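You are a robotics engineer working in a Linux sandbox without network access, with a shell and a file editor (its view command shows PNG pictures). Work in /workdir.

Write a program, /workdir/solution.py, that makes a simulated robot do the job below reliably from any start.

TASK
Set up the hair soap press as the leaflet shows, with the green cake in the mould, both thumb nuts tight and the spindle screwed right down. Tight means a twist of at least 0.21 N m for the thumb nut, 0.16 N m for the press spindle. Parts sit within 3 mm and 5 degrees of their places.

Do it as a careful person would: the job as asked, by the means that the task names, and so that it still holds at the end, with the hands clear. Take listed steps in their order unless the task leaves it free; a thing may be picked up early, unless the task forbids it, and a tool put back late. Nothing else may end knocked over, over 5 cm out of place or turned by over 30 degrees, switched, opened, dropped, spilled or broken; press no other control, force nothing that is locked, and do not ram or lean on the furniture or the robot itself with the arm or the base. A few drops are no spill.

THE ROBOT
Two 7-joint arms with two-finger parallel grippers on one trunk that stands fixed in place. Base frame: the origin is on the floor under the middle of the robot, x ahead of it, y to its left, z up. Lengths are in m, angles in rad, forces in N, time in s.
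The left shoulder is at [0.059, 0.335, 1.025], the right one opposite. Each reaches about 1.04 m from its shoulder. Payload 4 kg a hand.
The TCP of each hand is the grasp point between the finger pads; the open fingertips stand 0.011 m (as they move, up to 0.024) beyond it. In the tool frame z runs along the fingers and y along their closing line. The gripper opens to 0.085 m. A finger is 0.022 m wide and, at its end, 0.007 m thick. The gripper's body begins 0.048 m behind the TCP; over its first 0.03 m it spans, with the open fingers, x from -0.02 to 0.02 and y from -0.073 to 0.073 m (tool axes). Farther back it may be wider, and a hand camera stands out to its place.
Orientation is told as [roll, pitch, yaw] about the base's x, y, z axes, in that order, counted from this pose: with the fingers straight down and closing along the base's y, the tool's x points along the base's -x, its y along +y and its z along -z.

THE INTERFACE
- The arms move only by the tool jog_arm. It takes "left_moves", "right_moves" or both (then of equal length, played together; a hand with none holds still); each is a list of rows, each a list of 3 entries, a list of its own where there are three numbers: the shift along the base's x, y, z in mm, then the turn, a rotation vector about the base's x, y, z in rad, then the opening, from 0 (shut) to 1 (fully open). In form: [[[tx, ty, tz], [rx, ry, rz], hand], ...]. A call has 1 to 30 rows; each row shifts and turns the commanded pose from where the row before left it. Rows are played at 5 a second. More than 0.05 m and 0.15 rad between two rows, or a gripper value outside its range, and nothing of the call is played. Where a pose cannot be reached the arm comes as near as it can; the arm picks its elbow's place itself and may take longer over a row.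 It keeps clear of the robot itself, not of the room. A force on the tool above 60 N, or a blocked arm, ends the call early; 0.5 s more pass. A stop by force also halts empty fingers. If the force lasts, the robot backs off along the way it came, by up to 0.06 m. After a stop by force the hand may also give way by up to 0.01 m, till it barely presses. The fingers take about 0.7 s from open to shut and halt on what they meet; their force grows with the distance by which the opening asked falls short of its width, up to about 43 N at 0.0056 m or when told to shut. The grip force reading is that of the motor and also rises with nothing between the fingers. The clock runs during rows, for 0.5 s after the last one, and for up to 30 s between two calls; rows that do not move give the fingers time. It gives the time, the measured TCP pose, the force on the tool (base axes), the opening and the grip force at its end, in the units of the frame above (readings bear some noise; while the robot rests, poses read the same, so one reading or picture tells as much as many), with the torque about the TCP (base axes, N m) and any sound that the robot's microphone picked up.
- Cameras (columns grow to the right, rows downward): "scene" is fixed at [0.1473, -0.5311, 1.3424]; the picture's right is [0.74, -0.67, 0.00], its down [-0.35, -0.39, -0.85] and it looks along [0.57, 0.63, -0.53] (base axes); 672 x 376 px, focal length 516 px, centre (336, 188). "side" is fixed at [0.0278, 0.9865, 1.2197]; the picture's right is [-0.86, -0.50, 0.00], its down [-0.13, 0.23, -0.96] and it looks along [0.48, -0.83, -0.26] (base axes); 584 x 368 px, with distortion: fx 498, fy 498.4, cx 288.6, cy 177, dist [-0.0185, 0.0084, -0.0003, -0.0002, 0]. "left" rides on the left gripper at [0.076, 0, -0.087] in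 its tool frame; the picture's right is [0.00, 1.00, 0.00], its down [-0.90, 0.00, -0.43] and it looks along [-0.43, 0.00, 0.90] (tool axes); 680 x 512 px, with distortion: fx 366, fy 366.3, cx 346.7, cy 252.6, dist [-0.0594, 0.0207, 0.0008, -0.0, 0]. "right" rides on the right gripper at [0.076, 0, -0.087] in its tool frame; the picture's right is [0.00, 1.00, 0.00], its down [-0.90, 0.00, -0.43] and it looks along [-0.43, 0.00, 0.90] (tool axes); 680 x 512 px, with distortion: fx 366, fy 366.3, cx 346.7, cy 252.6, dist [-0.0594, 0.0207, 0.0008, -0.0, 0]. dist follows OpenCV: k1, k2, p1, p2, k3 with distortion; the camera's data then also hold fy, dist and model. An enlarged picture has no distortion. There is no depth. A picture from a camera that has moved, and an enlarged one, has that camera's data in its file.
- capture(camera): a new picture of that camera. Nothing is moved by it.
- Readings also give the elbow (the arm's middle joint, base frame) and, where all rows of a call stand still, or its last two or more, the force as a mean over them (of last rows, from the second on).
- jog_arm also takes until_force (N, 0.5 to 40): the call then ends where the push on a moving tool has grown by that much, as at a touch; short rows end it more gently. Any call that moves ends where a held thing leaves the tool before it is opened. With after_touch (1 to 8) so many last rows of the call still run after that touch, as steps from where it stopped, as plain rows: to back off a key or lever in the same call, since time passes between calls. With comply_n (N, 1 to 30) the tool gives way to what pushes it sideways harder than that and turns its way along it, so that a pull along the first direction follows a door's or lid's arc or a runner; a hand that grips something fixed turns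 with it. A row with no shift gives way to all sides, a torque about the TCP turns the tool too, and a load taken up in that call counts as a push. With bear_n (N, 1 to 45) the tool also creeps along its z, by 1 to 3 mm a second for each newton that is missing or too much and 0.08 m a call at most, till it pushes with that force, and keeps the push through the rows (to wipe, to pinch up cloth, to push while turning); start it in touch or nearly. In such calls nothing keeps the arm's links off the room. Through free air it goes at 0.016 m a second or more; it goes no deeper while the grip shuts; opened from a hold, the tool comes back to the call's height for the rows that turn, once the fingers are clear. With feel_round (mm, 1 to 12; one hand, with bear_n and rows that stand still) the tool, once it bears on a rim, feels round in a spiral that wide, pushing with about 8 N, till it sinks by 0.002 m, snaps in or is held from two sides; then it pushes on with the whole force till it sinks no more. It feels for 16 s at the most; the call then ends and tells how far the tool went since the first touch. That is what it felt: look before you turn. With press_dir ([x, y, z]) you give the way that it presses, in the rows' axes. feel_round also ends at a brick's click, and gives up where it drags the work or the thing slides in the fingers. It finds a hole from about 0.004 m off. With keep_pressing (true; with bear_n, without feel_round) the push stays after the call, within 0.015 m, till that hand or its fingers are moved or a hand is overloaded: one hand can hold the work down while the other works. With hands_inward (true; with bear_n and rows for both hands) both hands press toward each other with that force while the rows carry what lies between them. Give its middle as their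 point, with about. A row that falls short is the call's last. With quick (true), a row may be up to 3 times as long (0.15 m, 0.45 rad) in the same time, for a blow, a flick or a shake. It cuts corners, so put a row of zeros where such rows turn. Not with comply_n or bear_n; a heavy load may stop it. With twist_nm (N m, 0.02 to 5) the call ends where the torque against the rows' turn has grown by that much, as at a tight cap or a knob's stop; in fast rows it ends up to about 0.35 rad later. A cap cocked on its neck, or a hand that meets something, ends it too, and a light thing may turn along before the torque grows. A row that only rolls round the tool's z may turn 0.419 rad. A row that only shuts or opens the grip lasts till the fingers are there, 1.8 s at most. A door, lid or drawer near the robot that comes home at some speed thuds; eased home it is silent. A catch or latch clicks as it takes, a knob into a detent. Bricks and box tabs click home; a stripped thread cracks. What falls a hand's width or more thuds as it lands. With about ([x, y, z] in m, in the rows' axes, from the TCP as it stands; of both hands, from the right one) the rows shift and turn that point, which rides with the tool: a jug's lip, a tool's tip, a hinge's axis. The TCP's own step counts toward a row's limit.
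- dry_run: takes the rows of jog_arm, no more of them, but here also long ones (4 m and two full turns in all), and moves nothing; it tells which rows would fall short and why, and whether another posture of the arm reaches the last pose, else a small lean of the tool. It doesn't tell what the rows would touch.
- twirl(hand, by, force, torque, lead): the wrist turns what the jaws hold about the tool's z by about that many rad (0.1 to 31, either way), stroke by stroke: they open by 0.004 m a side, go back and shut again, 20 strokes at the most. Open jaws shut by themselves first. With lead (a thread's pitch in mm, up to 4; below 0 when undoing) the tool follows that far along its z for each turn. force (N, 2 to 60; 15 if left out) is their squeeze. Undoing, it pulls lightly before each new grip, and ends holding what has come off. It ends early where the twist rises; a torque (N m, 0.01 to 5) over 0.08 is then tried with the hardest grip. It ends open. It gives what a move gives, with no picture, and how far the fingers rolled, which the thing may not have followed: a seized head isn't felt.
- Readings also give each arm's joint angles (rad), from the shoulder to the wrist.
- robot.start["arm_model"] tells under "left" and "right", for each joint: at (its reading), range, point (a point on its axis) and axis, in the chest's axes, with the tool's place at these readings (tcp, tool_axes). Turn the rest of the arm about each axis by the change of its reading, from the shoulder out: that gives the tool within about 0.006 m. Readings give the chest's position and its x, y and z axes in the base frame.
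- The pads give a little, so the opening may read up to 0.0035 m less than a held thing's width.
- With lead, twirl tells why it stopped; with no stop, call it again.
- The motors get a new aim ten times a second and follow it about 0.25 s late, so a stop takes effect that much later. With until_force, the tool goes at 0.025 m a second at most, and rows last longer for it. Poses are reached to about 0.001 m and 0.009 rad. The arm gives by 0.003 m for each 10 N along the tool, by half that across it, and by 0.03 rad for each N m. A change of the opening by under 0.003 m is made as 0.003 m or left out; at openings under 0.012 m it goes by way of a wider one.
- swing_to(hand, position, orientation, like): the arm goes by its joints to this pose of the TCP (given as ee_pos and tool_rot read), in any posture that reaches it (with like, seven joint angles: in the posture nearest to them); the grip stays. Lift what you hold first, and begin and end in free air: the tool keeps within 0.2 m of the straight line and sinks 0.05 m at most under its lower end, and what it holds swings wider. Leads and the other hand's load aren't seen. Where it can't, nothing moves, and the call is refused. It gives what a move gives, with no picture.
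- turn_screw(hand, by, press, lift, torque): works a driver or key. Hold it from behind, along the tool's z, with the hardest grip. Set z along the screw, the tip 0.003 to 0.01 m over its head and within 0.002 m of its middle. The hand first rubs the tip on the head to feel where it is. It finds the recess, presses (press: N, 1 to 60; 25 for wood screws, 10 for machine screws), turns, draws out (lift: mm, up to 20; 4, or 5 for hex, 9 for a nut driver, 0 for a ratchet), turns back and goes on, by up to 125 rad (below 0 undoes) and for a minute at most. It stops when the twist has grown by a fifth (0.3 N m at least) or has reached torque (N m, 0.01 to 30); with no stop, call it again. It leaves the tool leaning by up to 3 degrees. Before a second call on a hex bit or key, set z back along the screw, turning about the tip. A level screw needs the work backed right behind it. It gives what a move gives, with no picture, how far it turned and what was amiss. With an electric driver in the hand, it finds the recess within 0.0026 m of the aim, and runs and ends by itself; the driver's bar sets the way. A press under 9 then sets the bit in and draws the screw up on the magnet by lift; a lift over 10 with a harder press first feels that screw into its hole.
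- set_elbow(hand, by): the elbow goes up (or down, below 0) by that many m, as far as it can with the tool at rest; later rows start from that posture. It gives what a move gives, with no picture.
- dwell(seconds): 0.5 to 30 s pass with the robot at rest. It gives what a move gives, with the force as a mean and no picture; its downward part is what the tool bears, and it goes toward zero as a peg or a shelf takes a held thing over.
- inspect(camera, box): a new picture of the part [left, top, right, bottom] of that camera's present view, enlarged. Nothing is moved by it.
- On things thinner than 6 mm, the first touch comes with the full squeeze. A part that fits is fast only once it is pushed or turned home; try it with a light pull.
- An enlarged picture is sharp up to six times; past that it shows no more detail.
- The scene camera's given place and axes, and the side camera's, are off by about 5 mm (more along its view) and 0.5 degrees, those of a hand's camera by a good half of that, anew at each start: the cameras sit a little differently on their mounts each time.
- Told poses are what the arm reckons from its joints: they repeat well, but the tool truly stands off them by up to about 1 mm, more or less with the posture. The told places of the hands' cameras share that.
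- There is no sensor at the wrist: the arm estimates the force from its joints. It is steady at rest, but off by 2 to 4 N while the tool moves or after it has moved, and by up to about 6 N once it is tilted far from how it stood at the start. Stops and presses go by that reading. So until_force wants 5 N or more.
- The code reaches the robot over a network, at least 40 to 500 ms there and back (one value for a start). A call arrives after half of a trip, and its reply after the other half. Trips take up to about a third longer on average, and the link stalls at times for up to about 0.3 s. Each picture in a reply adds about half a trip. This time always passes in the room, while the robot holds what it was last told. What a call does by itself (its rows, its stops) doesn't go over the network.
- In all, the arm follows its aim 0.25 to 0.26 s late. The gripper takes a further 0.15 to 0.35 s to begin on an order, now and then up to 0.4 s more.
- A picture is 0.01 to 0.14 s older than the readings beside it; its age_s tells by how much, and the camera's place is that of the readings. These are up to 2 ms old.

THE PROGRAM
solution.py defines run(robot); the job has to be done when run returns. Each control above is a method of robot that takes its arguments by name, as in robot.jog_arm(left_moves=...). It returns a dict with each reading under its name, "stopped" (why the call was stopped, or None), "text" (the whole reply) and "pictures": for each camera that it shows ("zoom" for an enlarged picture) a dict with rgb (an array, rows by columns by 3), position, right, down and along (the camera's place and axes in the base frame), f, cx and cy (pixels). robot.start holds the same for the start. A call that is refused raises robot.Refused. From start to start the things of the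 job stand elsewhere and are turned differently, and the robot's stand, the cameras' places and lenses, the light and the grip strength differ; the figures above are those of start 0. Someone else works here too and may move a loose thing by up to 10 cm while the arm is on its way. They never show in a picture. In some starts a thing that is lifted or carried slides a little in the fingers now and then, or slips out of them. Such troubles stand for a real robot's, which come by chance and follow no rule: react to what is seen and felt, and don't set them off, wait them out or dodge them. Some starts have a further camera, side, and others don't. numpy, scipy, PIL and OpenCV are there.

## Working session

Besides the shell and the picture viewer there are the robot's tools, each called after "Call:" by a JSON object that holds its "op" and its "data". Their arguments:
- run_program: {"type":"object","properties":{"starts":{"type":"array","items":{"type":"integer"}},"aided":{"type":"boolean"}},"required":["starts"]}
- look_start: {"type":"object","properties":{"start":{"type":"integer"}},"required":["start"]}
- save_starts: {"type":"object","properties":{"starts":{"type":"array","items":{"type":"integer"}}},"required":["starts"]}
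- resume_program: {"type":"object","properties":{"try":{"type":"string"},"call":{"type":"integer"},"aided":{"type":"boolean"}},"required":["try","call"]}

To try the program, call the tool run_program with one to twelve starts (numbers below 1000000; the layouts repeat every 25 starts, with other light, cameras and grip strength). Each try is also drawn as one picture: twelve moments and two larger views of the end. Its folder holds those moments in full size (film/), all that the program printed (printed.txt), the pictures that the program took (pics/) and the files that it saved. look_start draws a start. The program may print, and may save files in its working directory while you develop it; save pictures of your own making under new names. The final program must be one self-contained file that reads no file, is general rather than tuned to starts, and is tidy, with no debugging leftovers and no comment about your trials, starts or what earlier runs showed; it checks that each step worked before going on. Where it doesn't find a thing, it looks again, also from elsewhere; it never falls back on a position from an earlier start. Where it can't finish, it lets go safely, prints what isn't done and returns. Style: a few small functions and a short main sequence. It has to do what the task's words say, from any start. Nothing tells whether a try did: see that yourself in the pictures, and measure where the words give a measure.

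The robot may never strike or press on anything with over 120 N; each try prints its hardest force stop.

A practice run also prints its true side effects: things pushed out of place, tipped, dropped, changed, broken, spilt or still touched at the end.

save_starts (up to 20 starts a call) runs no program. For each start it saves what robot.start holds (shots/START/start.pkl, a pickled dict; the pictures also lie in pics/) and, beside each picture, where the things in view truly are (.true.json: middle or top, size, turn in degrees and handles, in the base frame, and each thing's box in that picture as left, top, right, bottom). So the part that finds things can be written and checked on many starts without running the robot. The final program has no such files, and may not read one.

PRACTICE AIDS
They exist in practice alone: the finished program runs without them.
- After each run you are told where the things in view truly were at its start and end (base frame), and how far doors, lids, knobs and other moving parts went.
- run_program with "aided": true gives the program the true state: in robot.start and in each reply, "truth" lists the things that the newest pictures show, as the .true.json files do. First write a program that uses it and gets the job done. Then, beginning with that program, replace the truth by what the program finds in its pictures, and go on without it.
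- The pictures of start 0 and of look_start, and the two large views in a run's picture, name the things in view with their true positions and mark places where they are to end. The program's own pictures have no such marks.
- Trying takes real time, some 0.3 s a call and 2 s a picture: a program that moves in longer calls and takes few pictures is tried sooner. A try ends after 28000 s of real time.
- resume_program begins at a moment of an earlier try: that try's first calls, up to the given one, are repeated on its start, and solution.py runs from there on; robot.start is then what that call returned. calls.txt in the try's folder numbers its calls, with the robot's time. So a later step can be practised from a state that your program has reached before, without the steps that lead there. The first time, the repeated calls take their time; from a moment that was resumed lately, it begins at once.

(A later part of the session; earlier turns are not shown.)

View /tmp/m.jpg

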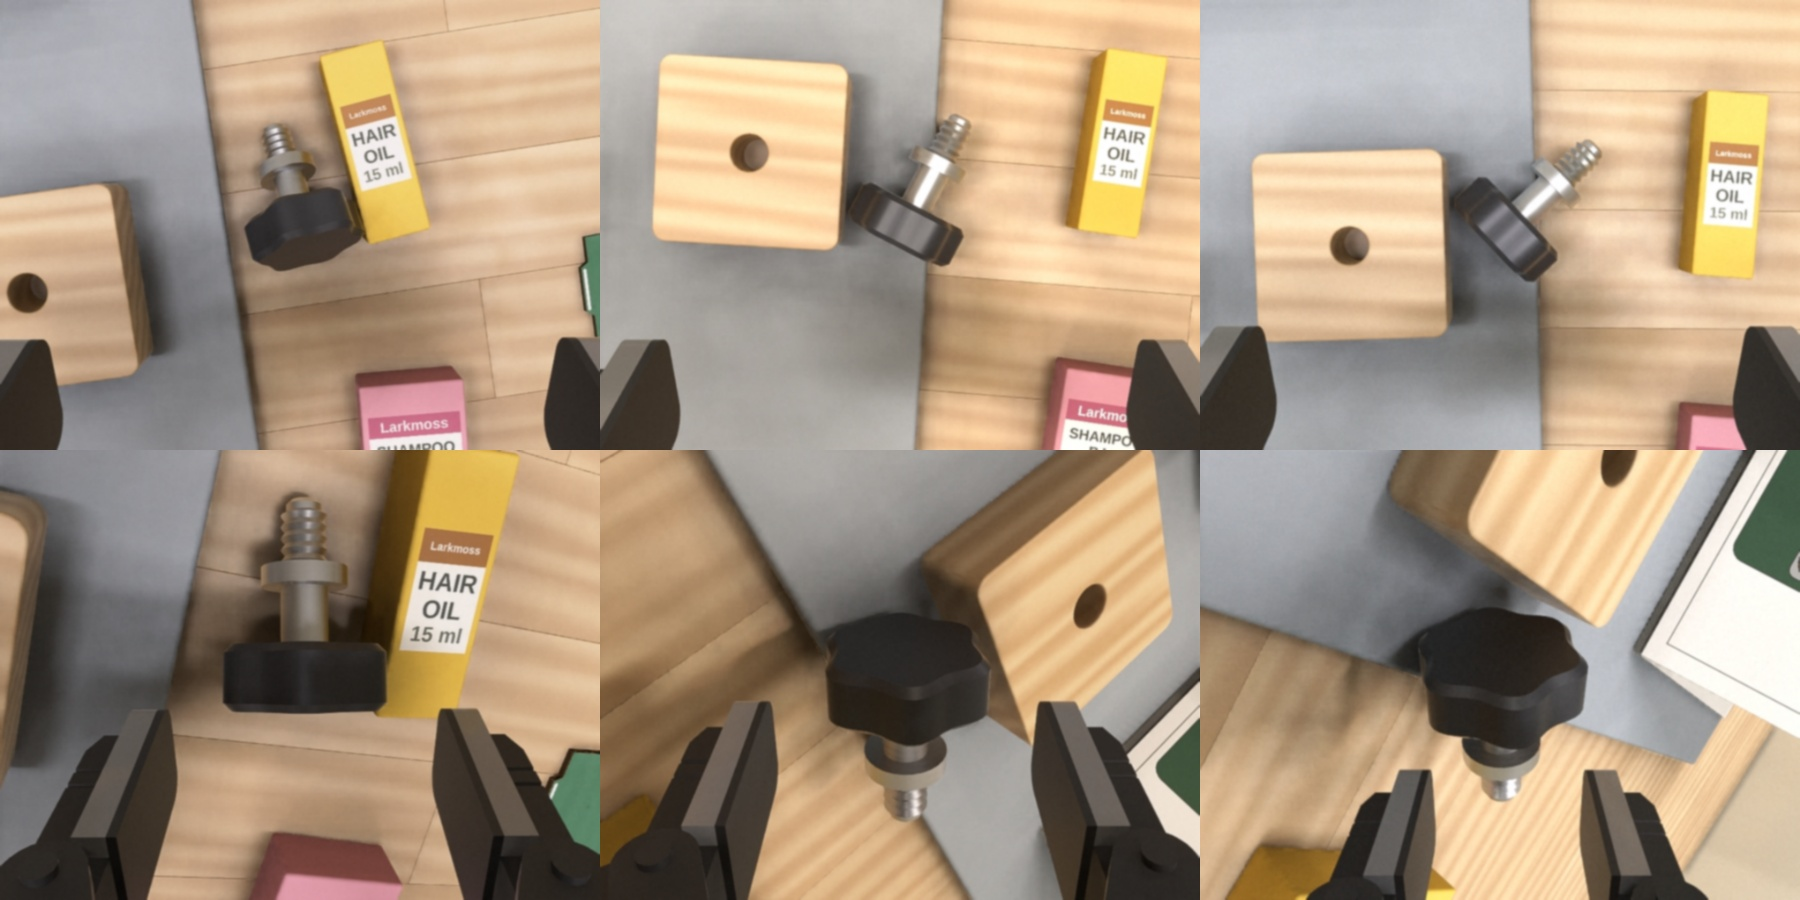

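```bash
cd /workdir; ls; ls dev src; wc -l src/*.py; cat src/a_head.py src/b_shapes.py
```

```text
dev
pics
runs
shots
solution.py
src
start0
tr.py
dev:
build.sh
dims.py
dims2.py
e1.py
e2.py
e3.py
e3b.py
ed.py
fing.py
fing2.py
fitdims.py
hooks.py
lib0.py
m.npy
mont.py
off.py
r1.py
r2.py
r3.py
spindle_poses.pkl
sum.sh
t1.py
t10.py
t11.py
t12.py
t13.py
t14.py
t15.py
t16.py
t17.py
t18.py
t19.py
t2.py
t20.py
t3.py
t4.py
t5.py
t6.py
t7.py
t8.py
t9.py
vis0.py
x1.py
x2.py
x3.py
x4.py
x5.py
x6.py
x7.py
x8.py
yaws.py

src:
a_head.py
b_shapes.py
c_vision.py
d_arm.py
e_plan.py
f_bench.py
g_job.py
   83 src/a_head.py
  191 src/b_shapes.py
  209 src/c_vision.py
  159 src/d_arm.py
   82 src/e_plan.py
  141 src/f_bench.py
  292 src/g_job.py
 1157 total
"""Sets up the hair soap press: die, ring, cake, piston, bridge, two thumb nuts and the spindle.

Every part is found and measured by fitting a model of its edges to the hand cameras' pictures.
Lengths are in m and angles in rad. A part's own frame has its origin in the middle of its underside.
"""
from collections import Counter, namedtuple
from contextlib import suppress
from functools import lru_cache
from itertools import combinations, product

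import cv2
import numpy as np
from numpy.linalg import norm
from scipy.spatial.transform import Rotation

MM, DEG = 0.001, np.pi / 180
UP = np.array([0.0, 0.0, 1.0])
TABLE_TOP, TABLE_EDGE = 0.745, 0.495


class Trouble(Exception):
    """A step did not work."""


# ---------------------------------------------------------------- poses

class Pose:
    """A rigid motion; `a @ b` chains two of them, or moves the points b."""

    def __init__(self, p=(0, 0, 0), R=np.eye(3)):
        self.p, self.R = np.array(p, float), np.array(R, float)

    def __matmul__(self, other):
        if isinstance(other, Pose):
            return Pose(self @ other.p, self.R @ other.R)
        return np.asarray(other) @ self.R.T + self.p

    def __add__(self, shift):
        return Pose(self.p + shift, self.R)

    @property
    def inv(self):
        R = np.linalg.inv(self.R)
        return Pose(-R @ self.p, R)

    @property
    def axis(self):
        return self.R[:, 2]

    @property
    def yaw(self):
        return np.arctan2(self.R[1, 0], self.R[0, 0])

    @property
    def tilt(self):
        return np.arccos(np.clip(self.R[2, 2], -1, 1))


def turn(x=0.0, y=0.0, z=0.0):
    return Rotation.from_rotvec([x, y, z]).as_matrix()


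def rotation_between(a, b):
    return Rotation.from_matrix(b @ a.T).as_rotvec()


def level(angle):
    return np.array([np.cos(angle), np.sin(angle), 0.0])


def wrap(angle):
    return (angle + np.pi) % (2 * np.pi) - np.pi


def hand_axes(heading, lean):
    """Tool axes with the camera on the side of `heading` and the fingers leaning that way."""
    return turn(z=heading) @ turn(y=-lean) @ np.diag([1.0, -1.0, -1.0])


def grid(*axes):
    return np.stack(np.meshgrid(*axes, indexing="ij"), -1).reshape(-1, len(axes))


# ---------------------------------------------------------------- the things (sizes in mm)

def circle(r, z, x=0.0, lobes=0.0, count=None):
    a = np.linspace(0, 2 * np.pi, (count or int(np.clip(4 * r, 20, 60))) + 1)
    r = r + lobes * np.cos(6 * a)
    return np.c_[x + r * np.cos(a), r * np.sin(a), z + 0 * a]


def line(a, b, step=5.0):
    return np.linspace(a, b, int(norm(np.subtract(b, a)) / step) + 2)


def rectangle(length, width, z, corner):
    x, y = length / 2, width / 2
    return [edge for s in (1, -1) for edge in (line([corner - x, s * y, z], [x - corner, s * y, z]),
                                               line([s * x, corner - y, z], [s * x, y - corner, z]))]


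def anyhow(r, g, b, usual):
    return g >= 0


def red(r, g, b, usual):
    return (r > 1.6 * g) & (r > 1.7 * b)


def lime(r, g, b, usual):
    return (g > 0.95 * r) & (g > 1.3 * b) & (r > 1.15 * b)


def green(r, g, b, usual):
    return (g > 1.08 * r) & (g > 1.04 * b)


def white(r, g, b, usual):
    return (np.minimum(r, b) > 0.72 * np.maximum(r, b)) & (g > np.minimum(1.1 * usual, 225))


def black(r, g, b, usual):
    return (g < 0.33 * usual) | (g < 0.6 * usual) & (g < 1.2 * np.maximum(r, b)) & (r < 1.25 * b)


def yellow(r, g, b, usual):
    return (g > 1.5 * b) & (g > 0.8 * r)


def wooden(r, g, b, usual):
    return (r > 1.12 * b) & (r >= g)


def pink(r, g, b, usual):
    return (r > 1.04 * g) & (b > g)


class Shape:
    """A thing's sharp edges, its upright barrels (x, radius, foot, top, lobes) and a block (length, width, top).

    For the first search it has a round mark (radius, height), a test of its colour and its likely turns.
    """

    def __init__(self, name, edges, barrels=(), block=None, mark=None, tint=anyhow, turns=(np.eye(3),), middle=None,
                 bore=-np.inf, sure=0.42, spots=None):
        self.name, self.tint, self.turns, self.bore, self.sure = name, tint, turns, bore * MM, sure
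        self.points = np.vstack([(e[1:] + e[:-1]) / 2 for e in edges]) * MM
        self.tangents = np.vstack([np.diff(e, axis=0) for e in edges])
        self.tangents /= norm(self.tangents, axis=1, keepdims=True)
        self.barrels = [np.r_[barrel, 0][:5] * MM for barrel in barrels]
        self.block = block and np.array(block) * MM
        self.mark = mark and np.array(mark) * MM
        self.height = self.points[:, 2].max()
        self.middle = UP * (middle * MM if middle else self.height / 2)
        self.radius = norm(self.points - self.middle, axis=1).max()
        self.breadth = self.points[:, 1].max()
        self.spots = self.middle + circle(0.55 * self.breadth, 0, count=6)[1:] if spots is None else spots * MM

    def posed(self, middle, R):
        return Pose(middle - R @ self.middle, R)

    def hides(self, points, eye):
        """Which points (own frame) the barrels hide from the eye."""
        ray, hidden, skin = eye - points, np.zeros(len(points), bool), 0.4 * MM
        for x, r, foot, top, lobes in self.barrels:
            ends = (np.array([[foot + skin], [top - skin]]) - points[:, 2]) / (ray[:, 2] + 1e-12)
            enter, leave = np.maximum(ends.min(0), 0), ends.max(0)
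            offset = points[:, :2] - [x, 0]
            nearest = np.clip(-(offset * ray[:, :2]).sum(1) / (ray[:, :2] ** 2 + 1e-12).sum(1), enter, leave)
            u, v = (offset + nearest[:, None] * ray[:, :2]).T
            hidden |= (leave > enter) & (np.hypot(u, v) < r + lobes * np.cos(6 * np.arctan2(v, u)) - skin)
        exits = points + ray * (self.height - points[:, 2:]) / (ray[:, 2:] + 1e-12)
        return hidden & (np.maximum(norm(points[:, :2], axis=1) - skin, norm(exits[:, :2], axis=1) + skin) > self.bore)

    def outline(self, eye):
        """The points and tangents of the edges and flanks that show from the eye (own frame)."""
        points, tangents = [self.points], [self.tangents]
        for x, r, foot, top, lobes in self.barrels:
            if np.hypot(eye[0] - x, eye[1]) > max(1.2 * r, 0.2 * abs(eye[2])):
                rim, z = circle(r, 0, x, lobes, 120), np.arange(foot + 1.5 * MM, top - MM, 2 * MM)
                bearing = np.angle(((rim - eye) @ (1, 1j, 0)) / (x - eye @ (1, 1j, 0)))
                for flank in rim[[bearing.argmin(), bearing.argmax()]]:
                    points.append(flank + z[:, None] * UP)
                    tangents.append(np.tile(UP, (len(z), 1)))
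        points, tangents = np.vstack(points), np.vstack(tangents)
        shown = ~self.hides(points, eye)
        return points[shown], tangents[shown]


class Thing:
    """A shape at a pose."""

    def __init__(self, shape, pose):
        self.shape, self.pose = shape, pose

    @property
    def middle(self):
        return self.pose @ self.shape.middle

    @property
    def points(self):
        return self.pose @ self.shape.points

    def gaps(self, points):
        """How far each point is outside the thing."""
        points, block = self.pose.inv @ points, self.shape.block
        gaps = [np.c_[np.hypot(points[:, 0] - x, points[:, 1]) - r - lobes, abs(points[:, 2] - (foot + top) / 2)
                      - (top - foot) / 2] for x, r, foot, top, lobes in self.shape.barrels]
        if block is not None:
            gaps.append(abs(points - UP * block / 2) - block / 2)
        gaps = np.min([norm(np.maximum(gap, 0), axis=1) + np.minimum(gap.max(1), 0) for gap in gaps], axis=0)
        return np.maximum(gaps, self.shape.bore - np.hypot(points[:, 0], points[:, 1]))

    def hides(self, points, eye):
        rays = (eye - points) / norm(eye - points, axis=1, keepdims=True)
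        way = points[:, None] + np.arange(0.001, 0.13, 0.005)[:, None] * rays[:, None]
        return (self.gaps(way.reshape(-1, 3)).reshape(len(points), -1) < -0.3 * MM).any(1)


def yaws(count, span=np.pi):
    return [turn(z=a) for a in np.arange(count) * span / count]


def tipped(tilt, count):
    return [R @ turn(y=tilt) for R in yaws(count, 2 * np.pi)]


def box(name, length, width, top, corner=1, holes=(), **more):
    edges = rectangle(length, width, top, corner) + [circle(r, top, x) for x, r in holes]
    spots = grid((-0.4, 0.4), (-0.25, 0.25), [1]) * (length, width, top)
    return Shape(name, edges, block=(length, width, top), spots=spots, **{"turns": yaws(45), **more})


def spindle(knob_edges, lobes):
    return Shape("press spindle", knob_edges + [circle(11, 18), circle(11, 23), circle(3.7, 0.6)],
                 [(0, 3.7, 0.6, 3), (0, 5.6, 3, 18), (0, 11, 18, 23), (0, 6, 23, 38), (0, 20, 40, 52, lobes)],
                 mark=(19, 25), tint=black, turns=[np.eye(3)] + tipped(66 * DEG, 24) + tipped(90 * DEG, 24),
                 middle=46, sure=0.22, spots=np.vstack([circle(16, z, count=8)[1:] for z in (41, 51)]))


POST = 70
ASKEW = [np.eye(3)] + tipped(15 * DEG, 8) + tipped(27 * DEG, 8)
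LEANING = [R @ turn(z=-Pose(R=R).yaw) for R in ASKEW + tipped(7 * DEG, 8)]
BASE = Shape("press base",
             rectangle(182.9, 109.2, 13.8, 12) + [circle(30.9, 12.6)]
             + [circle(r, z, x) for x in (POST, -POST) for r, z in ((8, 84.6), (3, 107.6))],
             [(x, *post) for x in (POST, -POST) for post in ((8, 14, 84.6), (3.9, 84.6, 107))],
             block=(184, 110, 14), mark=(30.5, 13), tint=green, turns=yaws(45), middle=13,
             spots=circle(44, 13, count=6)[1:])
DIE = Shape("flower die", [circle(29.5, 1), circle(29.5, 7.8), circle(24.5, 16.5), circle(23.3, 17.8)],
            [(0, 29.5, 0, 7.8), (0, 24.5, 8, 16.5)], mark=(29.5, 8), tint=white, turns=ASKEW)
RING = Shape("mould ring", [circle(29, 0.5), circle(29.05, 43.9), circle(26.2, 43.9)],
             [(0, 29, 0, 43.5)], mark=(28, 44), turns=ASKEW, bore=25)
CAKE = Shape("soap cake", [circle(22.3, 1.2), circle(22, 20)],
             [(0, 22.35, 1, 20)], mark=(22.5, 20), tint=lime, turns=ASKEW)
PISTON = Shape("press piston", [circle(24.4, 0.7), circle(24.4, 15.4), circle(10.6, 30.8)],
               [(0, 24.45, 0, 15.4), (0, 10.8, 16, 30.8)], mark=(24.5, 15), tint=red, turns=ASKEW)
BRIDGE = box("press bridge", 172, 32, 14, 7, ((0, 6.6), (POST, 4.9), (-POST, 4.9)), mark=(6.6, 14))
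NUT = Shape("thumb nut", [circle(13.55, 14), circle(4.35, 14), circle(13.7, 2), circle(4.35, 0, count=40)],
            [(0, 13.7, 1, 13.8)], mark=(14, 13), turns=ASKEW[:9], bore=4.35)
SPINDLE = spindle([circle(r, z, 0, 0.08 * r, 36) for r, z in ((18.05, 38), (20, 40), (20, 52), (18.05, 54))], 1.6)
PLAIN_SPINDLE = spindle([circle(19.5, z, count=48) for z in (38.5, 53.5)], 0)
BOARD = box("work board", 530, 500, 9, turns=[turn(z=a * DEG) for a in range(-8, 9)])
TABLE = box("table", 900, 2000, 30)
LEAFLET = box("leaflet", 120, 420, 290)
STAND = box("parts stand", 70, 70, 25, 6, [(0, 6.5)], tint=wooden, turns=yaws(24, 90 * DEG))
CARTON = box("hair oil carton", 72, 24, 22, tint=yellow)
BAR = box("shampoo bar", 56, 40, 20, tint=pink)
PADS = Shape("finger pads", [line(np.multiply(a, (1, s, 1)), np.multiply(b, (1, s, 1)), 1.2) for s in (1, -1) for a, b in (
    ((10.6, 44.62, -23), (10.6, 44.62, 5)), ((10.6, 49.68, -23), (10.6, 49.68, 5)),
    ((10.6, 45.3, -25.4), (10.6, 49, -25.4)), ((10.6, 45.3, 9.01), (10.6, 49, 9.01)),
    ((-5, 42.55, 11.36), (5, 42.55, 11.36)), ((-10.6, 42.55, -12), (-10.6, 42.55, 5)))])
```

```bash
cd /workdir; cat src/c_vision.py
```

```text
# ---------------------------------------------------------------- seeing

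# How firmly a fit holds to its first guess in x, y, z and in the turns about them.
FREE = np.array([0.02, 0.02, 0.02, 1e-4, 1e-4, 1e-5])
STEADY = np.array([0.02, 0.02, 0.02, 1e3, 1e3, 1e-5])
SLIDING = np.array([0.02, 0.02, 1e5, 1e3, 1e3, 1e-5])


def fingertip(opening):
    """How far the fingertips stand beyond the TCP."""
    return np.sqrt(0.0571 ** 2 - (opening / 2 - 0.0055) ** 2) - 0.0325


class View:
    """An enlarged picture from a hand camera, with the camera's pose."""

    def __init__(self, picture, camera):
        self.camera, self.f, self.centre = camera, picture["f"], np.array([picture["cx"], picture["cy"]]) - 0.5
        self.rgb = cv2.GaussianBlur(picture["rgb"].astype(np.float32), (0, 0), 1.0)
        self.free = np.pad(np.ones(np.subtract(self.rgb.shape[:2], 6), np.uint8), 3)
        self.usual, self.fields, self.screens = np.median(self.rgb[..., 1]), {}, []

    def project(self, points):
        local = self.camera.inv @ points
        depth = np.maximum(local[..., 2], 0.005)
        return self.centre + self.f * local[..., :2] / depth[..., None], depth

    def aside(self, a, b):
        """How far apart two points are across the line of sight."""
        ray = a - self.camera.p
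        return norm(np.cross(b - a, ray)) / norm(ray)

    def block_out(self, *corners):
        """Marks what a convex body hides."""
        pixels = np.clip(self.project(np.vstack(corners))[0], -2e4, 2e4).astype(np.int32)
        cv2.fillConvexPoly(self.free, cv2.convexHull(pixels), 0)
        self.fields = {}

    def block_out_hand(self, tool, opening):
        inner, tip = opening / 2 - 0.4 * MM, fingertip(opening) + 0.5 * MM
        for s in (1, -1):
            self.block_out(tool @ grid((-0.0115, 0.0115), (s * inner, s * (inner + 0.009)), (tip - 0.04, tip)))
            self.block_out(tool @ grid((-0.014, 0.014), (s * inner, s * (inner + 0.016)), [tip - 0.038]),
                           tool @ grid((-0.02, 0.02), (s * 0.01, s * 0.075), [-0.062]))
        self.block_out(tool @ grid((-0.02, 0.02), (-0.07, 0.07), (-0.08, -0.055)))

    @staticmethod
    def sample(image, pixels):
        flat = pixels.reshape(-1, pixels.shape[-2], 2).astype(np.float32)
        return cv2.remap(image, flat, None, cv2.INTER_LINEAR).reshape(pixels.shape[:-1] + image.shape[2:])

    def field(self, blur):
        """The direction of the picture's edges as a double angle, weak where there are none."""
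        blur = round(np.clip(blur, 0.8, 14) ** 0.5 * 3) ** 2 / 9
        if blur not in self.fields:
            gx, gy = (cv2.Sobel(self.rgb, -1, *d) / 8 for d in ((1, 0), (0, 1)))
            tensor = np.stack([(gx * gx - gy * gy).sum(2), (2 * gx * gy).sum(2), (gx * gx + gy * gy).sum(2)], -1)
            tensor = cv2.GaussianBlur(tensor / np.sqrt(tensor[..., 2:] + 4), (0, 0), blur)
            self.fields[blur] = tensor[..., :2] / (tensor[..., 2:] + 4 / blur ** 0.5) * self.free[..., None]
        return self.fields[blur]

    def outline(self, shape, pose):
        """The shape's visible edge points, their pixels and depths, and the edges' normals in the picture."""
        points, tangents = shape.outline(pose.inv @ self.camera.p)
        for screen in self.screens:
            shown = ~screen.hides(pose @ points, self.camera.p) | (screen.shape is shape)
            if shown.any():
                points, tangents = points[shown], tangents[shown]
        pixels, depth = self.project(pose @ points)
        along = self.project(pose @ (points + 1e-4 * tangents))[0] - pixels
        return pose @ points, pixels, depth, along[:, ::-1] * (-1, 1) / (norm(along, axis=1, keepdims=True) + 1e-12)

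    def agreement(self, shape, pose, shifts, slack):
        """For each shift of the pose: the summed agreement with the picture's edges, and the points seen."""
        points, _, depth, normal = self.outline(shape, pose)
        pixels = self.project(points + shifts[:, None])[0]
        double = np.c_[normal[:, 0] ** 2 - normal[:, 1] ** 2, 2 * normal[:, 0] * normal[:, 1]].astype(np.float32)
        found = self.sample(self.field(slack * self.f / depth.mean()), pixels)
        return np.einsum("spk,pk->s", found, double), self.sample(self.free, pixels).sum(1)

    def colouring(self, shape, pose, shifts):
        """For each shift of the pose: how many of the shape's spots have its colour, and how many are seen."""
        pixels = self.project(pose @ shape.spots + shifts[:, None])[0]
        free, colours = self.sample(self.free, pixels), self.sample(self.rgb, pixels).transpose(2, 0, 1)
        return (free * shape.tint(*colours, self.usual)).sum(1), free.sum(1)

    def misses(self, shape, pose, reach):
        """The outline's points, the normals of the planes of sight through the edges near them, and their misses."""
        points, pixels, depth, normal = self.outline(shape, pose)
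        span = np.clip(reach * self.f / depth.mean(), 2.5, 40)
        steps = np.arange(-span - 1, span + 1.1, 0.5)
        across = pixels[:, None] + steps[:, None] * normal[:, None]
        profile = sum(self.sample(self.rgb, across + a * normal[:, None, ::-1] * (-1, 1)) for a in (-2, 0, 2)) / 3
        slope = norm(profile[:, 2:] - profile[:, :-2], axis=2) * self.sample(self.free, across)[:, 1:-1]
        before, at, after, steps = slope[:, :-2], slope[:, 1:-1], slope[:, 2:], steps[2:-2]
        merit = ((at > before) & (at >= after) & (at > 2.5)) * np.sqrt(at) * np.exp(-(steps / span) ** 2)
        best = np.arange(len(points)), merit.argmax(1)
        offset = steps[best[1]] + 0.25 * (before - after)[best] / np.minimum((before - 2 * at + after)[best], -1e-6)
        planes = np.c_[normal, -((normal * (pixels - self.centre)).sum(1) + offset) / self.f] @ self.camera.R.T
        good = (merit[best] > 0) & (self.sample(self.free, pixels) > 0)
        return points[good], planes[good], ((points - self.camera.p) * planes).sum(1)[good]


def share(tallies, least):
    """The hits for each point seen, from the views' tallies of both; less where no view sees the least number."""
    hits, seen = np.swapaxes(tallies, 0, 1)
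    return hits.sum(0) / np.maximum(seen.sum(0), 1) * np.minimum(seen.max(0) / least, 1)


def agreement(views, shape, pose, shifts=np.zeros((1, 3)), slack=0.0, least=0.4):
    """From 0 to 1: how well the shape's edges lie on those in the pictures, for each shift of the pose."""
    return share([view.agreement(shape, pose, shifts, slack) for view in views], least * len(shape.points))


def robust_step(jacobian, misses, scale, stiffness, moved=0.0):
    """The step that cancels most misses, against a spring that pulls back to where the fit began."""
    step = np.zeros(len(stiffness))
    for _ in range(4):
        weighted = jacobian.T / (1 + ((misses + jacobian @ step) / scale) ** 2)
        step = -np.linalg.solve(weighted @ jacobian + np.diag(stiffness), weighted @ misses + stiffness * moved)
    return step


def refine(views, shape, pose, reach=3 * MM, stiffness=FREE):
    """Draws the shape's edges onto those in the pictures."""
    moved = np.zeros(6)
    for reach in np.geomspace(reach, 0.4 * MM, 9):
        points, planes, misses = map(np.concatenate, zip(*(view.misses(shape, pose, reach) for view in views)))
        middle = pose @ shape.middle
        step = robust_step(np.c_[planes, np.cross(points - middle, planes)], misses, 0.3 * reach, stiffness, moved)
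        pose, moved = shape.posed(middle + step[:3], turn(*step[3:]) @ pose.R), moved + step
    return pose


def tinted(views, shape, pose, shifts=np.zeros((1, 3))):
    """From 0 to 1: how much of what the views show of the shape has its colour, for each shift of the pose."""
    return share([view.colouring(shape, pose, shifts) for view in views], 0.5 * len(shape.spots))


def likeness(views, shape, pose, shifts=np.zeros((1, 3)), slack=0.0):
    """The agreement of the edges, lessened where the colour is wrong, and none below the table's top."""
    above = (pose @ shape.points)[:, 2].min() + shifts[:, 2] > TABLE_TOP - 0.008
    colour = 1.0 if shape.tint is anyhow else 0.4 + 0.6 * tinted(views, shape, pose, shifts)
    return above * colour * agreement(views, shape, pose, shifts, slack)


def settle(views, shape, pose, reach=3 * MM):
    """The refined fit (score, pose); a thing is taken to stand upright unless it fits clearly better askew."""
    fits = []
    if shape is not BASE:
        pose, reach = refine(views, shape, pose, reach), MM
        fits.append((0.92 * likeness(views, shape, pose)[0], pose))
    if pose.tilt < 12 * DEG:
        pose = refine(views, shape, shape.posed(pose @ shape.middle, turn(z=pose.yaw)), reach, STEADY)
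        fits.append((likeness(views, shape, pose)[0], pose))
    return best(fits)


def best(fits):
    return max(fits, key=lambda fit: fit[0])


def lattice(spread, step):
    return grid(*(np.arange(-round(s / step), round(s / step) + 1) * step for s in spread))


def locate(views, shape, middle, turns, spread, step, tries=6):
    """The best fit (score, pose) of the shape with its middle within `spread` (x, y, z) of a point."""
    shifts, guesses = lattice(spread, step), []
    for R in turns:
        scores = likeness(views, shape, shape.posed(middle, R), shifts, 0.45 * step)
        guesses.append((scores.max(), shape.posed(middle + shifts[scores.argmax()], R)))
    guesses.sort(key=lambda guess: -guess[0])
    return best(settle(views, shape, pose, step) for _, pose in guesses[:tries])


def search(views, shape, middle, spread, *turns):
    """The best fit (score, pose) of the shape near a point, in one of these turns or any likely one."""
    if shape is not SPINDLE:
        return locate(views, shape, middle, [*turns, *shape.turns], spread, 4 * MM)
    pose = search(views, PLAIN_SPINDLE, middle, spread, *turns)[1]
    spins = [pose.R @ spin for spin in yaws(6, 60 * DEG)]
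    return locate(views, shape, pose @ shape.middle, spins, (0.004,) * 3, 2 * MM)


def slide(view, thing):
    """The best fit (score, pose) of a thing whose height and tilt are known, and its place within a few mm."""
    shifts = lattice((0.004, 0.004, 0), 0.5 * MM)
    scores = agreement([view], thing.shape, thing.pose, shifts, 0.3 * MM)
    pose = refine([view], thing.shape, thing.pose + shifts[scores.argmax()], MM, SLIDING)
    return agreement([view], thing.shape, pose, least=0.08)[0], pose


def likely_places(views, shape, places, count):
    """The places (on the bench) over which the shape's mark, or else its outline, and its colour show best."""
    def merit(some):
        if shape.mark is None:
            return np.max([likeness(views, shape, Pose(some[0], R), some - some[0], 2 * MM) for R in shape.turns[::3]], 0)
        mark, shifts = Shape("mark", [circle(shape.mark[0] / MM, 0)]), some - some[0] + UP * (shape.mark[1] + 0.003)
        return (agreement(views, mark, Pose(some[0]), shifts, 2 * MM)
                + tinted(views, shape, Pose(some[0] - shape.middle), shifts))

    merits, found = np.concatenate([merit(some) for some in np.array_split(places, len(places) // 3000 + 1)]), []
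    for _ in range(count):
        found.append(places[merits.argmax()])
        merits[norm(places - found[-1], axis=1) < 0.022] = -1
    return found
```

```bash
cd /workdir; cat src/d_arm.py src/e_plan.py
```

```text
# ---------------------------------------------------------------- the arms

WIDEST, HAND_LENGTH, WRIST_REACH = 0.085, 0.3095, 0.727
CAMERA = Pose((0.076, 0, -0.087), turn(y=-25.5 * DEG) @ turn(z=90 * DEG))
TOOL_AT_ZERO = np.diag([-1.0, 1.0, -1.0])
EASY_POSTURE = [-0.3, 0.6, -0.6, 1.5, 0.4, 1.2, 0.0]


def skin(low, high, step):
    points = grid(*(np.linspace(a, b, int((b - a) / step) + 2) for a, b in zip(low, high)))
    return points[((points == low) | (points == high)).any(1)]


@lru_cache(None)
def hand_points(opening):
    """Points on the outside of the hand, in the tool frame."""
    inner, tip = opening / 2 / MM, fingertip(opening) / MM
    half = np.vstack([skin((-11, inner, tip - 32), (11, inner + 7.5, tip), 4),
                      skin((-14, inner, -50), (14, inner + 22, tip - 32), 8),
                      skin((-20, 0, -90), (20, 73, -48), 8), skin((-55, 0, -125), (38, 38, -85), 10),
                      skin((38, 0, -125), (100, 17, -78), 10), skin((-45, 0, -175), (85, 45, -125), 20),
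                      skin((-50, 0, -330), (50, 50, -175), 30)])
    return np.vstack([half, half * (1, -1, 1)]) * MM


def aimed(point, distance, heading, lean):
    """The tool pose whose camera looks at the point from that distance."""
    R = hand_axes(heading, lean)
    return Pose(point - R @ (CAMERA @ (UP * distance)), R)


class Arm:
    """One arm with its tool pose as read and as commanded (aim), its camera and its load (posed in the tool frame)."""

    def __init__(self, robot, side):
        self.robot, self.side = robot, side
        self.sign = 1 if side == "left" else -1
        chest = Pose(robot.start["chest position"], np.transpose(robot.start["chest axes"]))
        self.shoulder = chest @ robot.start["arm_model"][side]["point"][1]
        self.camera, self.opening, self.load, self.taken_at = CAMERA, WIDEST, None, None
        self.read(robot.start)
        self.aim = self.tool

    def read(self, reply):
        """Takes in the readings, and tells whether the call was stopped."""
        position, angles, self.width, self.force, self.torque = (
            np.array(reply[f"{self.side}_{name}"]) for name in ("ee_pos", "tool_rot", "grip_width", "force", "torque"))
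        self.tool = Pose(position, Rotation.from_euler("xyz", angles).as_matrix() @ TOOL_AT_ZERO)
        return bool(reply.get("stopped"))

    def bearing(self, point):
        return np.arctan2(*(point - self.shoulder)[1::-1])

    def spare_reach(self, tool):
        return WRIST_REACH - norm(tool.p - HAND_LENGTH * tool.axis - self.shoulder)

    def unfold(self, tool):
        """Position, swing from straight down and twist from the outward bearing: in these terms paths are straight."""
        swing = np.cross(-UP, tool.axis) / np.sinc(np.arccos(np.clip(-tool.axis[2], -0.99, 1)) / np.pi)
        return np.r_[tool.p, swing[:2], wrap(Pose(R=turn(*-swing) @ tool.R).yaw - self.bearing(tool.p))]

    def between(self, start, end, step):
        a, b = self.unfold(start), self.unfold(end)
        turning = norm((b - a)[3:5]) + abs(b - a)[5] + 2 * norm((b - a)[:2])
        return [Pose(k[:3], turn(*k[3:5]) @ hand_axes(k[5] + self.bearing(k[:3]), 0))
                for k in np.linspace(a, b, int(max(norm((b - a)[:3]) / step, turning / 0.135)) + 2)[1:]]

    def play(self, poses, **stops):
        """Goes through the poses, and tells whether something stopped the hand."""
        rows = [[((b.p - a.p) / MM).tolist(), rotation_between(a.R, b.R).tolist(), self.opening / WIDEST]
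                for a, b in zip([self.aim] + poses, poses)]
        stopped = any(self.read(self.robot.jog_arm(**{f"{self.side}_moves": rows[first:first + 30]}, **stops))
                      for first in range(0, len(rows), 30))
        self.aim = self.tool if stopped else poses[-1]
        return stopped

    def follow(self, poses, **stops):
        """Goes through the poses in free air, and sees that it arrives."""
        watch(self, poses)  # dev
        if self.play(poses + poses[-1:], **stops):
            raise Trouble(f"the {self.side} arm was stopped on its way")
        shift, twist = self.tool.p - self.aim.p, rotation_between(self.aim.R, self.tool.R)
        trust = np.clip(norm(shift) / 0.003, 0.3, 1)
        self.aim = Pose(self.aim.p + trust * shift, turn(*trust * twist) @ self.aim.R)
        if norm(shift) > 0.012 or norm(twist) > 5 * DEG:
            raise Trouble(f"the {self.side} arm fell short")

    def move(self, *goals, step=0.035, **stops):
        self.follow([pose for a, b in zip((self.aim,) + goals, goals) for pose in self.between(a, b, step)], **stops)

    def lower(self, height, force):
        """Lowers the tool slowly to that height, and tells whether it met something."""
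        return self.play(self.between(self.aim, self.aim + UP * (height - self.aim.p[2]), 0.002), until_force=force)

    def feel_down(self):
        """Bears down lightly, and feels round till the load sinks into its place."""
        self.play([self.aim] * 2, bear_n=8, feel_round=4, press_dir=[0, 0, -1])
        self.aim = self.tool

    def grip(self, opening):
        self.opening = float(min(opening, WIDEST))
        self.play([self.aim] * 2)

    def close(self, grip, part):
        self.grip(0)
        if abs(self.width - grip.width) > 0.004:
            raise Trouble(f"the fingers did not close on the {part.shape.name}")

    def raised(self, tool, ceiling):
        """The pose lifted till the hand and its load are above the ceiling."""
        points = np.vstack([hand_points(0.04), self.load.points]) if self.load else hand_points(0.04)
        return tool + UP * max(0.0, ceiling - (tool @ points)[:, 2].min())

    def travel(self, goal, ceiling):
        """Goes up above the ceiling, across, and carefully down to the goal."""
        top, end = self.raised(self.aim, ceiling), self.raised(goal, ceiling)
        self.move(top, *(self.raised(pose, ceiling) for pose in self.between(top, end, 0.03)))
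        if end.p[2] > goal.p[2] + MM:
            self.move(goal, step=0.005, until_force=8)

    def swing(self, goal, ceiling):
        """Goes to a pose high over the bench, ending in an easy posture."""
        self.opening = WIDEST
        with suppress(Trouble):
            self.move(self.raised(self.aim, ceiling + 0.06))
        angles = Rotation.from_matrix(goal.R @ TOOL_AT_ZERO).as_euler("xyz")
        try:
            self.read(self.robot.swing_to(hand=self.side, position=goal.p.tolist(), orientation=angles.tolist(),
                                          like=EASY_POSTURE))
            self.aim = self.tool
        except self.robot.Refused:
            self.travel(goal, ceiling)

    def view(self, box):
        picture = self.robot.inspect(camera=self.side, box=[int(k) for k in box])["pictures"]["zoom"]
        return View(picture, self.tool @ self.camera)

    def look(self, point, radius, at_load=False):
        """An enlarged picture of what lies within the radius of the point."""
        x, y, z = (self.tool @ self.camera).inv @ point
        centre = np.clip((345, 253) + 360 * np.array([x, y]) / z, (60, 45), (620, 467))
        half = max(45, 366 * radius / z) * np.array([4 / 3, 1])
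        view = self.view([*np.maximum(centre - half, 0), *np.minimum(centre + half, (680, 512))])
        view.block_out_hand(self.tool, self.width)
        if self.load and not at_load:
            view.block_out(self.tool @ self.load.pose @ (1.05 * self.load.shape.points))
        return view

    def calibrate(self):
        """Finds how the camera sits on the hand, from how it shows the open fingers."""
        views = [self.view(box) for box in ((110, 300, 290, 440), (410, 300, 590, 440))]
        camera, middle = views[0].camera, self.tool @ PADS.middle
        score, seen = best(locate(views, PADS, middle + camera.axis * depth, [self.tool.R], (6 * MM,) * 3, 1.5 * MM)
                           for depth in (-7 * MM, 0, 7 * MM))
        note("calibrated", self.side, score)  # dev
        if score > 0.6:
            self.camera = seen.inv @ camera


# ---------------------------------------------------------------- choosing a grip

PLAY, STANDOFF = 0.012, 0.035


class Grip:
    """A way to hold a part, such that a point on the pads (across, back from the tip) is at (x, z) of the part."""

    def __init__(self, width, lean, pad, at, flipped=False, dislike=0.0):
        self.width, self.dislike = width * MM, dislike + lean / 50 + 0.5 * flipped
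        R = hand_axes(0, lean * DEG)
        self.pose = Pose(np.array([at[0], 0, at[1]]) * MM - R @ (pad[0] * MM, 0, fingertip(self.width) - pad[1] * MM),
                         R @ turn(z=np.pi * flipped))


def flank_grips(width, lowest, x=0):
    """Grips on an upright flank, with the fingers' lower corner at the height `lowest`."""
    return [Grip(width, lean, (-11, 0), (x + 11 * (lean / 45 - 1), lowest), dislike=abs(x) / 12)
            for lean in (0, 12, 24, 36, 48)]


GRIPS = {
    DIE: flank_grips(49, 9.5), RING: flank_grips(58, 22), CAKE: flank_grips(45, 12), PISTON: flank_grips(22, 18.5),
    BRIDGE: [grip for x in (0, -18, 18, -36, 36) for grip in flank_grips(32, 2.5, x)], NUT: flank_grips(28, 2.5),
    SPINDLE: flank_grips(42, 38)
    + [Grip(42, lean, (0, 7), (0, 46), flipped) for lean in range(30, 91, 10) for flipped in (False, True)]
    + [Grip(22, lean, (0, 5), (0, 23.5), flipped, 1.5) for lean in (75, 90) for flipped in (False, True)],
}


def awkwardness(arm, tool, width, things, ceiling):
    """How hard it is to bring the hand to this pose and away again; infinite where it cannot be done."""
    spare = min(arm.spare_reach(tool), arm.spare_reach(arm.raised(tool, ceiling)))
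    twist = abs(arm.unfold(tool)[5])
    if spare < 0 or twist > 150 * DEG:
        return np.inf
    shut, wide = tool @ hand_points(width), tool @ hand_points(width + PLAY)
    if any(thing.gaps(shut).min() < 0.3 * MM for thing in things):
        return np.inf
    swept = np.vstack([wide + UP * 0.004 - tool.axis * back for back in (0, STANDOFF / 2, STANDOFF)])
    room = min(thing.gaps(swept).min() for thing in things)
    return 3 * max(0, 1 - room / 0.006) + max(0, 1 - spare / 0.03) + (twist / 2.2) ** 2 if room > MM else np.inf


def easiest(bench, arm, part, hold, width):
    """The (awkwardness, tool pose) of the best way round to hold the part so (tool pose in the part's frame)."""
    things, ceiling = bench.near(part), bench.ceiling + part.shape.height / 2
    tools = [part.pose @ Pose(R=spin) @ hold for spin in yaws(2 if part.shape is BRIDGE else 36, 2 * np.pi)]
    return min(((awkwardness(arm, tool, width, things, ceiling), tool) for tool in tools), key=lambda way: way[0])


def plan_carry(bench, arms, part, seated):
    """The arm, the grip and the tool pose with which the part is best taken so as to be seated."""
    ways = []
    for arm, grip in product(arms, GRIPS[part.shape]):
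        taking, tool = easiest(bench, arm, part, grip.pose, grip.width)
        if taking < np.inf:
            seating = easiest(bench, arm, seated, grip.pose, grip.width)[0]
            ways.append((taking + seating + grip.dislike + 0.6 * bench.failures[arm, grip], arm, grip, tool))
    cost, *way = min(ways + [(np.inf,)], key=lambda way: way[0])
    if cost == np.inf:
        raise Trouble(f"no grip reaches both the {part.shape.name} and its place")
    note(f"plan {part.shape.name} cost {cost:.2f} {way[0].side} grip {GRIPS[part.shape].index(way[1])} lean {(np.pi-way[1].pose.tilt)/DEG:.0f}", way[0].unfold(way[2])[3:] / DEG)  # dev
    return way


def plan_strokes(bench, part, home):
    """The arm, the grip and the widest run of headings (from, to) for turning the part down to its home."""
    things, ways = bench.near(part), []
    for arm, grip in product(bench.arms, GRIPS[part.shape][:5]):
        headings = arm.bearing(home.p) + np.arange(-70, 71, 10) * DEG
        tools = [Pose(home.p, turn(z=heading)) @ grip.pose for heading in headings]
        easy = [awkwardness(arm, tool, grip.width, things, bench.ceiling) < 2 for tool in tools]
        dislike = 2 * grip.dislike + 0.6 * bench.failures[arm, grip]
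        ways += [(headings[b] - headings[a] - dislike, arm, grip, (headings[b], headings[a]))
                 for a, b in combinations(range(len(easy)), 2) if b - a >= 5 and all(easy[a:b + 1])]
    if not ways:
        raise Trouble(f"there is no room to turn the {part.shape.name}")
    note("strokes", best(ways)[1].side, "lean %.0f" % (180 - best(ways)[2].pose.tilt / DEG), np.array(best(ways)[3]) / DEG)  # dev
    return best(ways)[1:]
```

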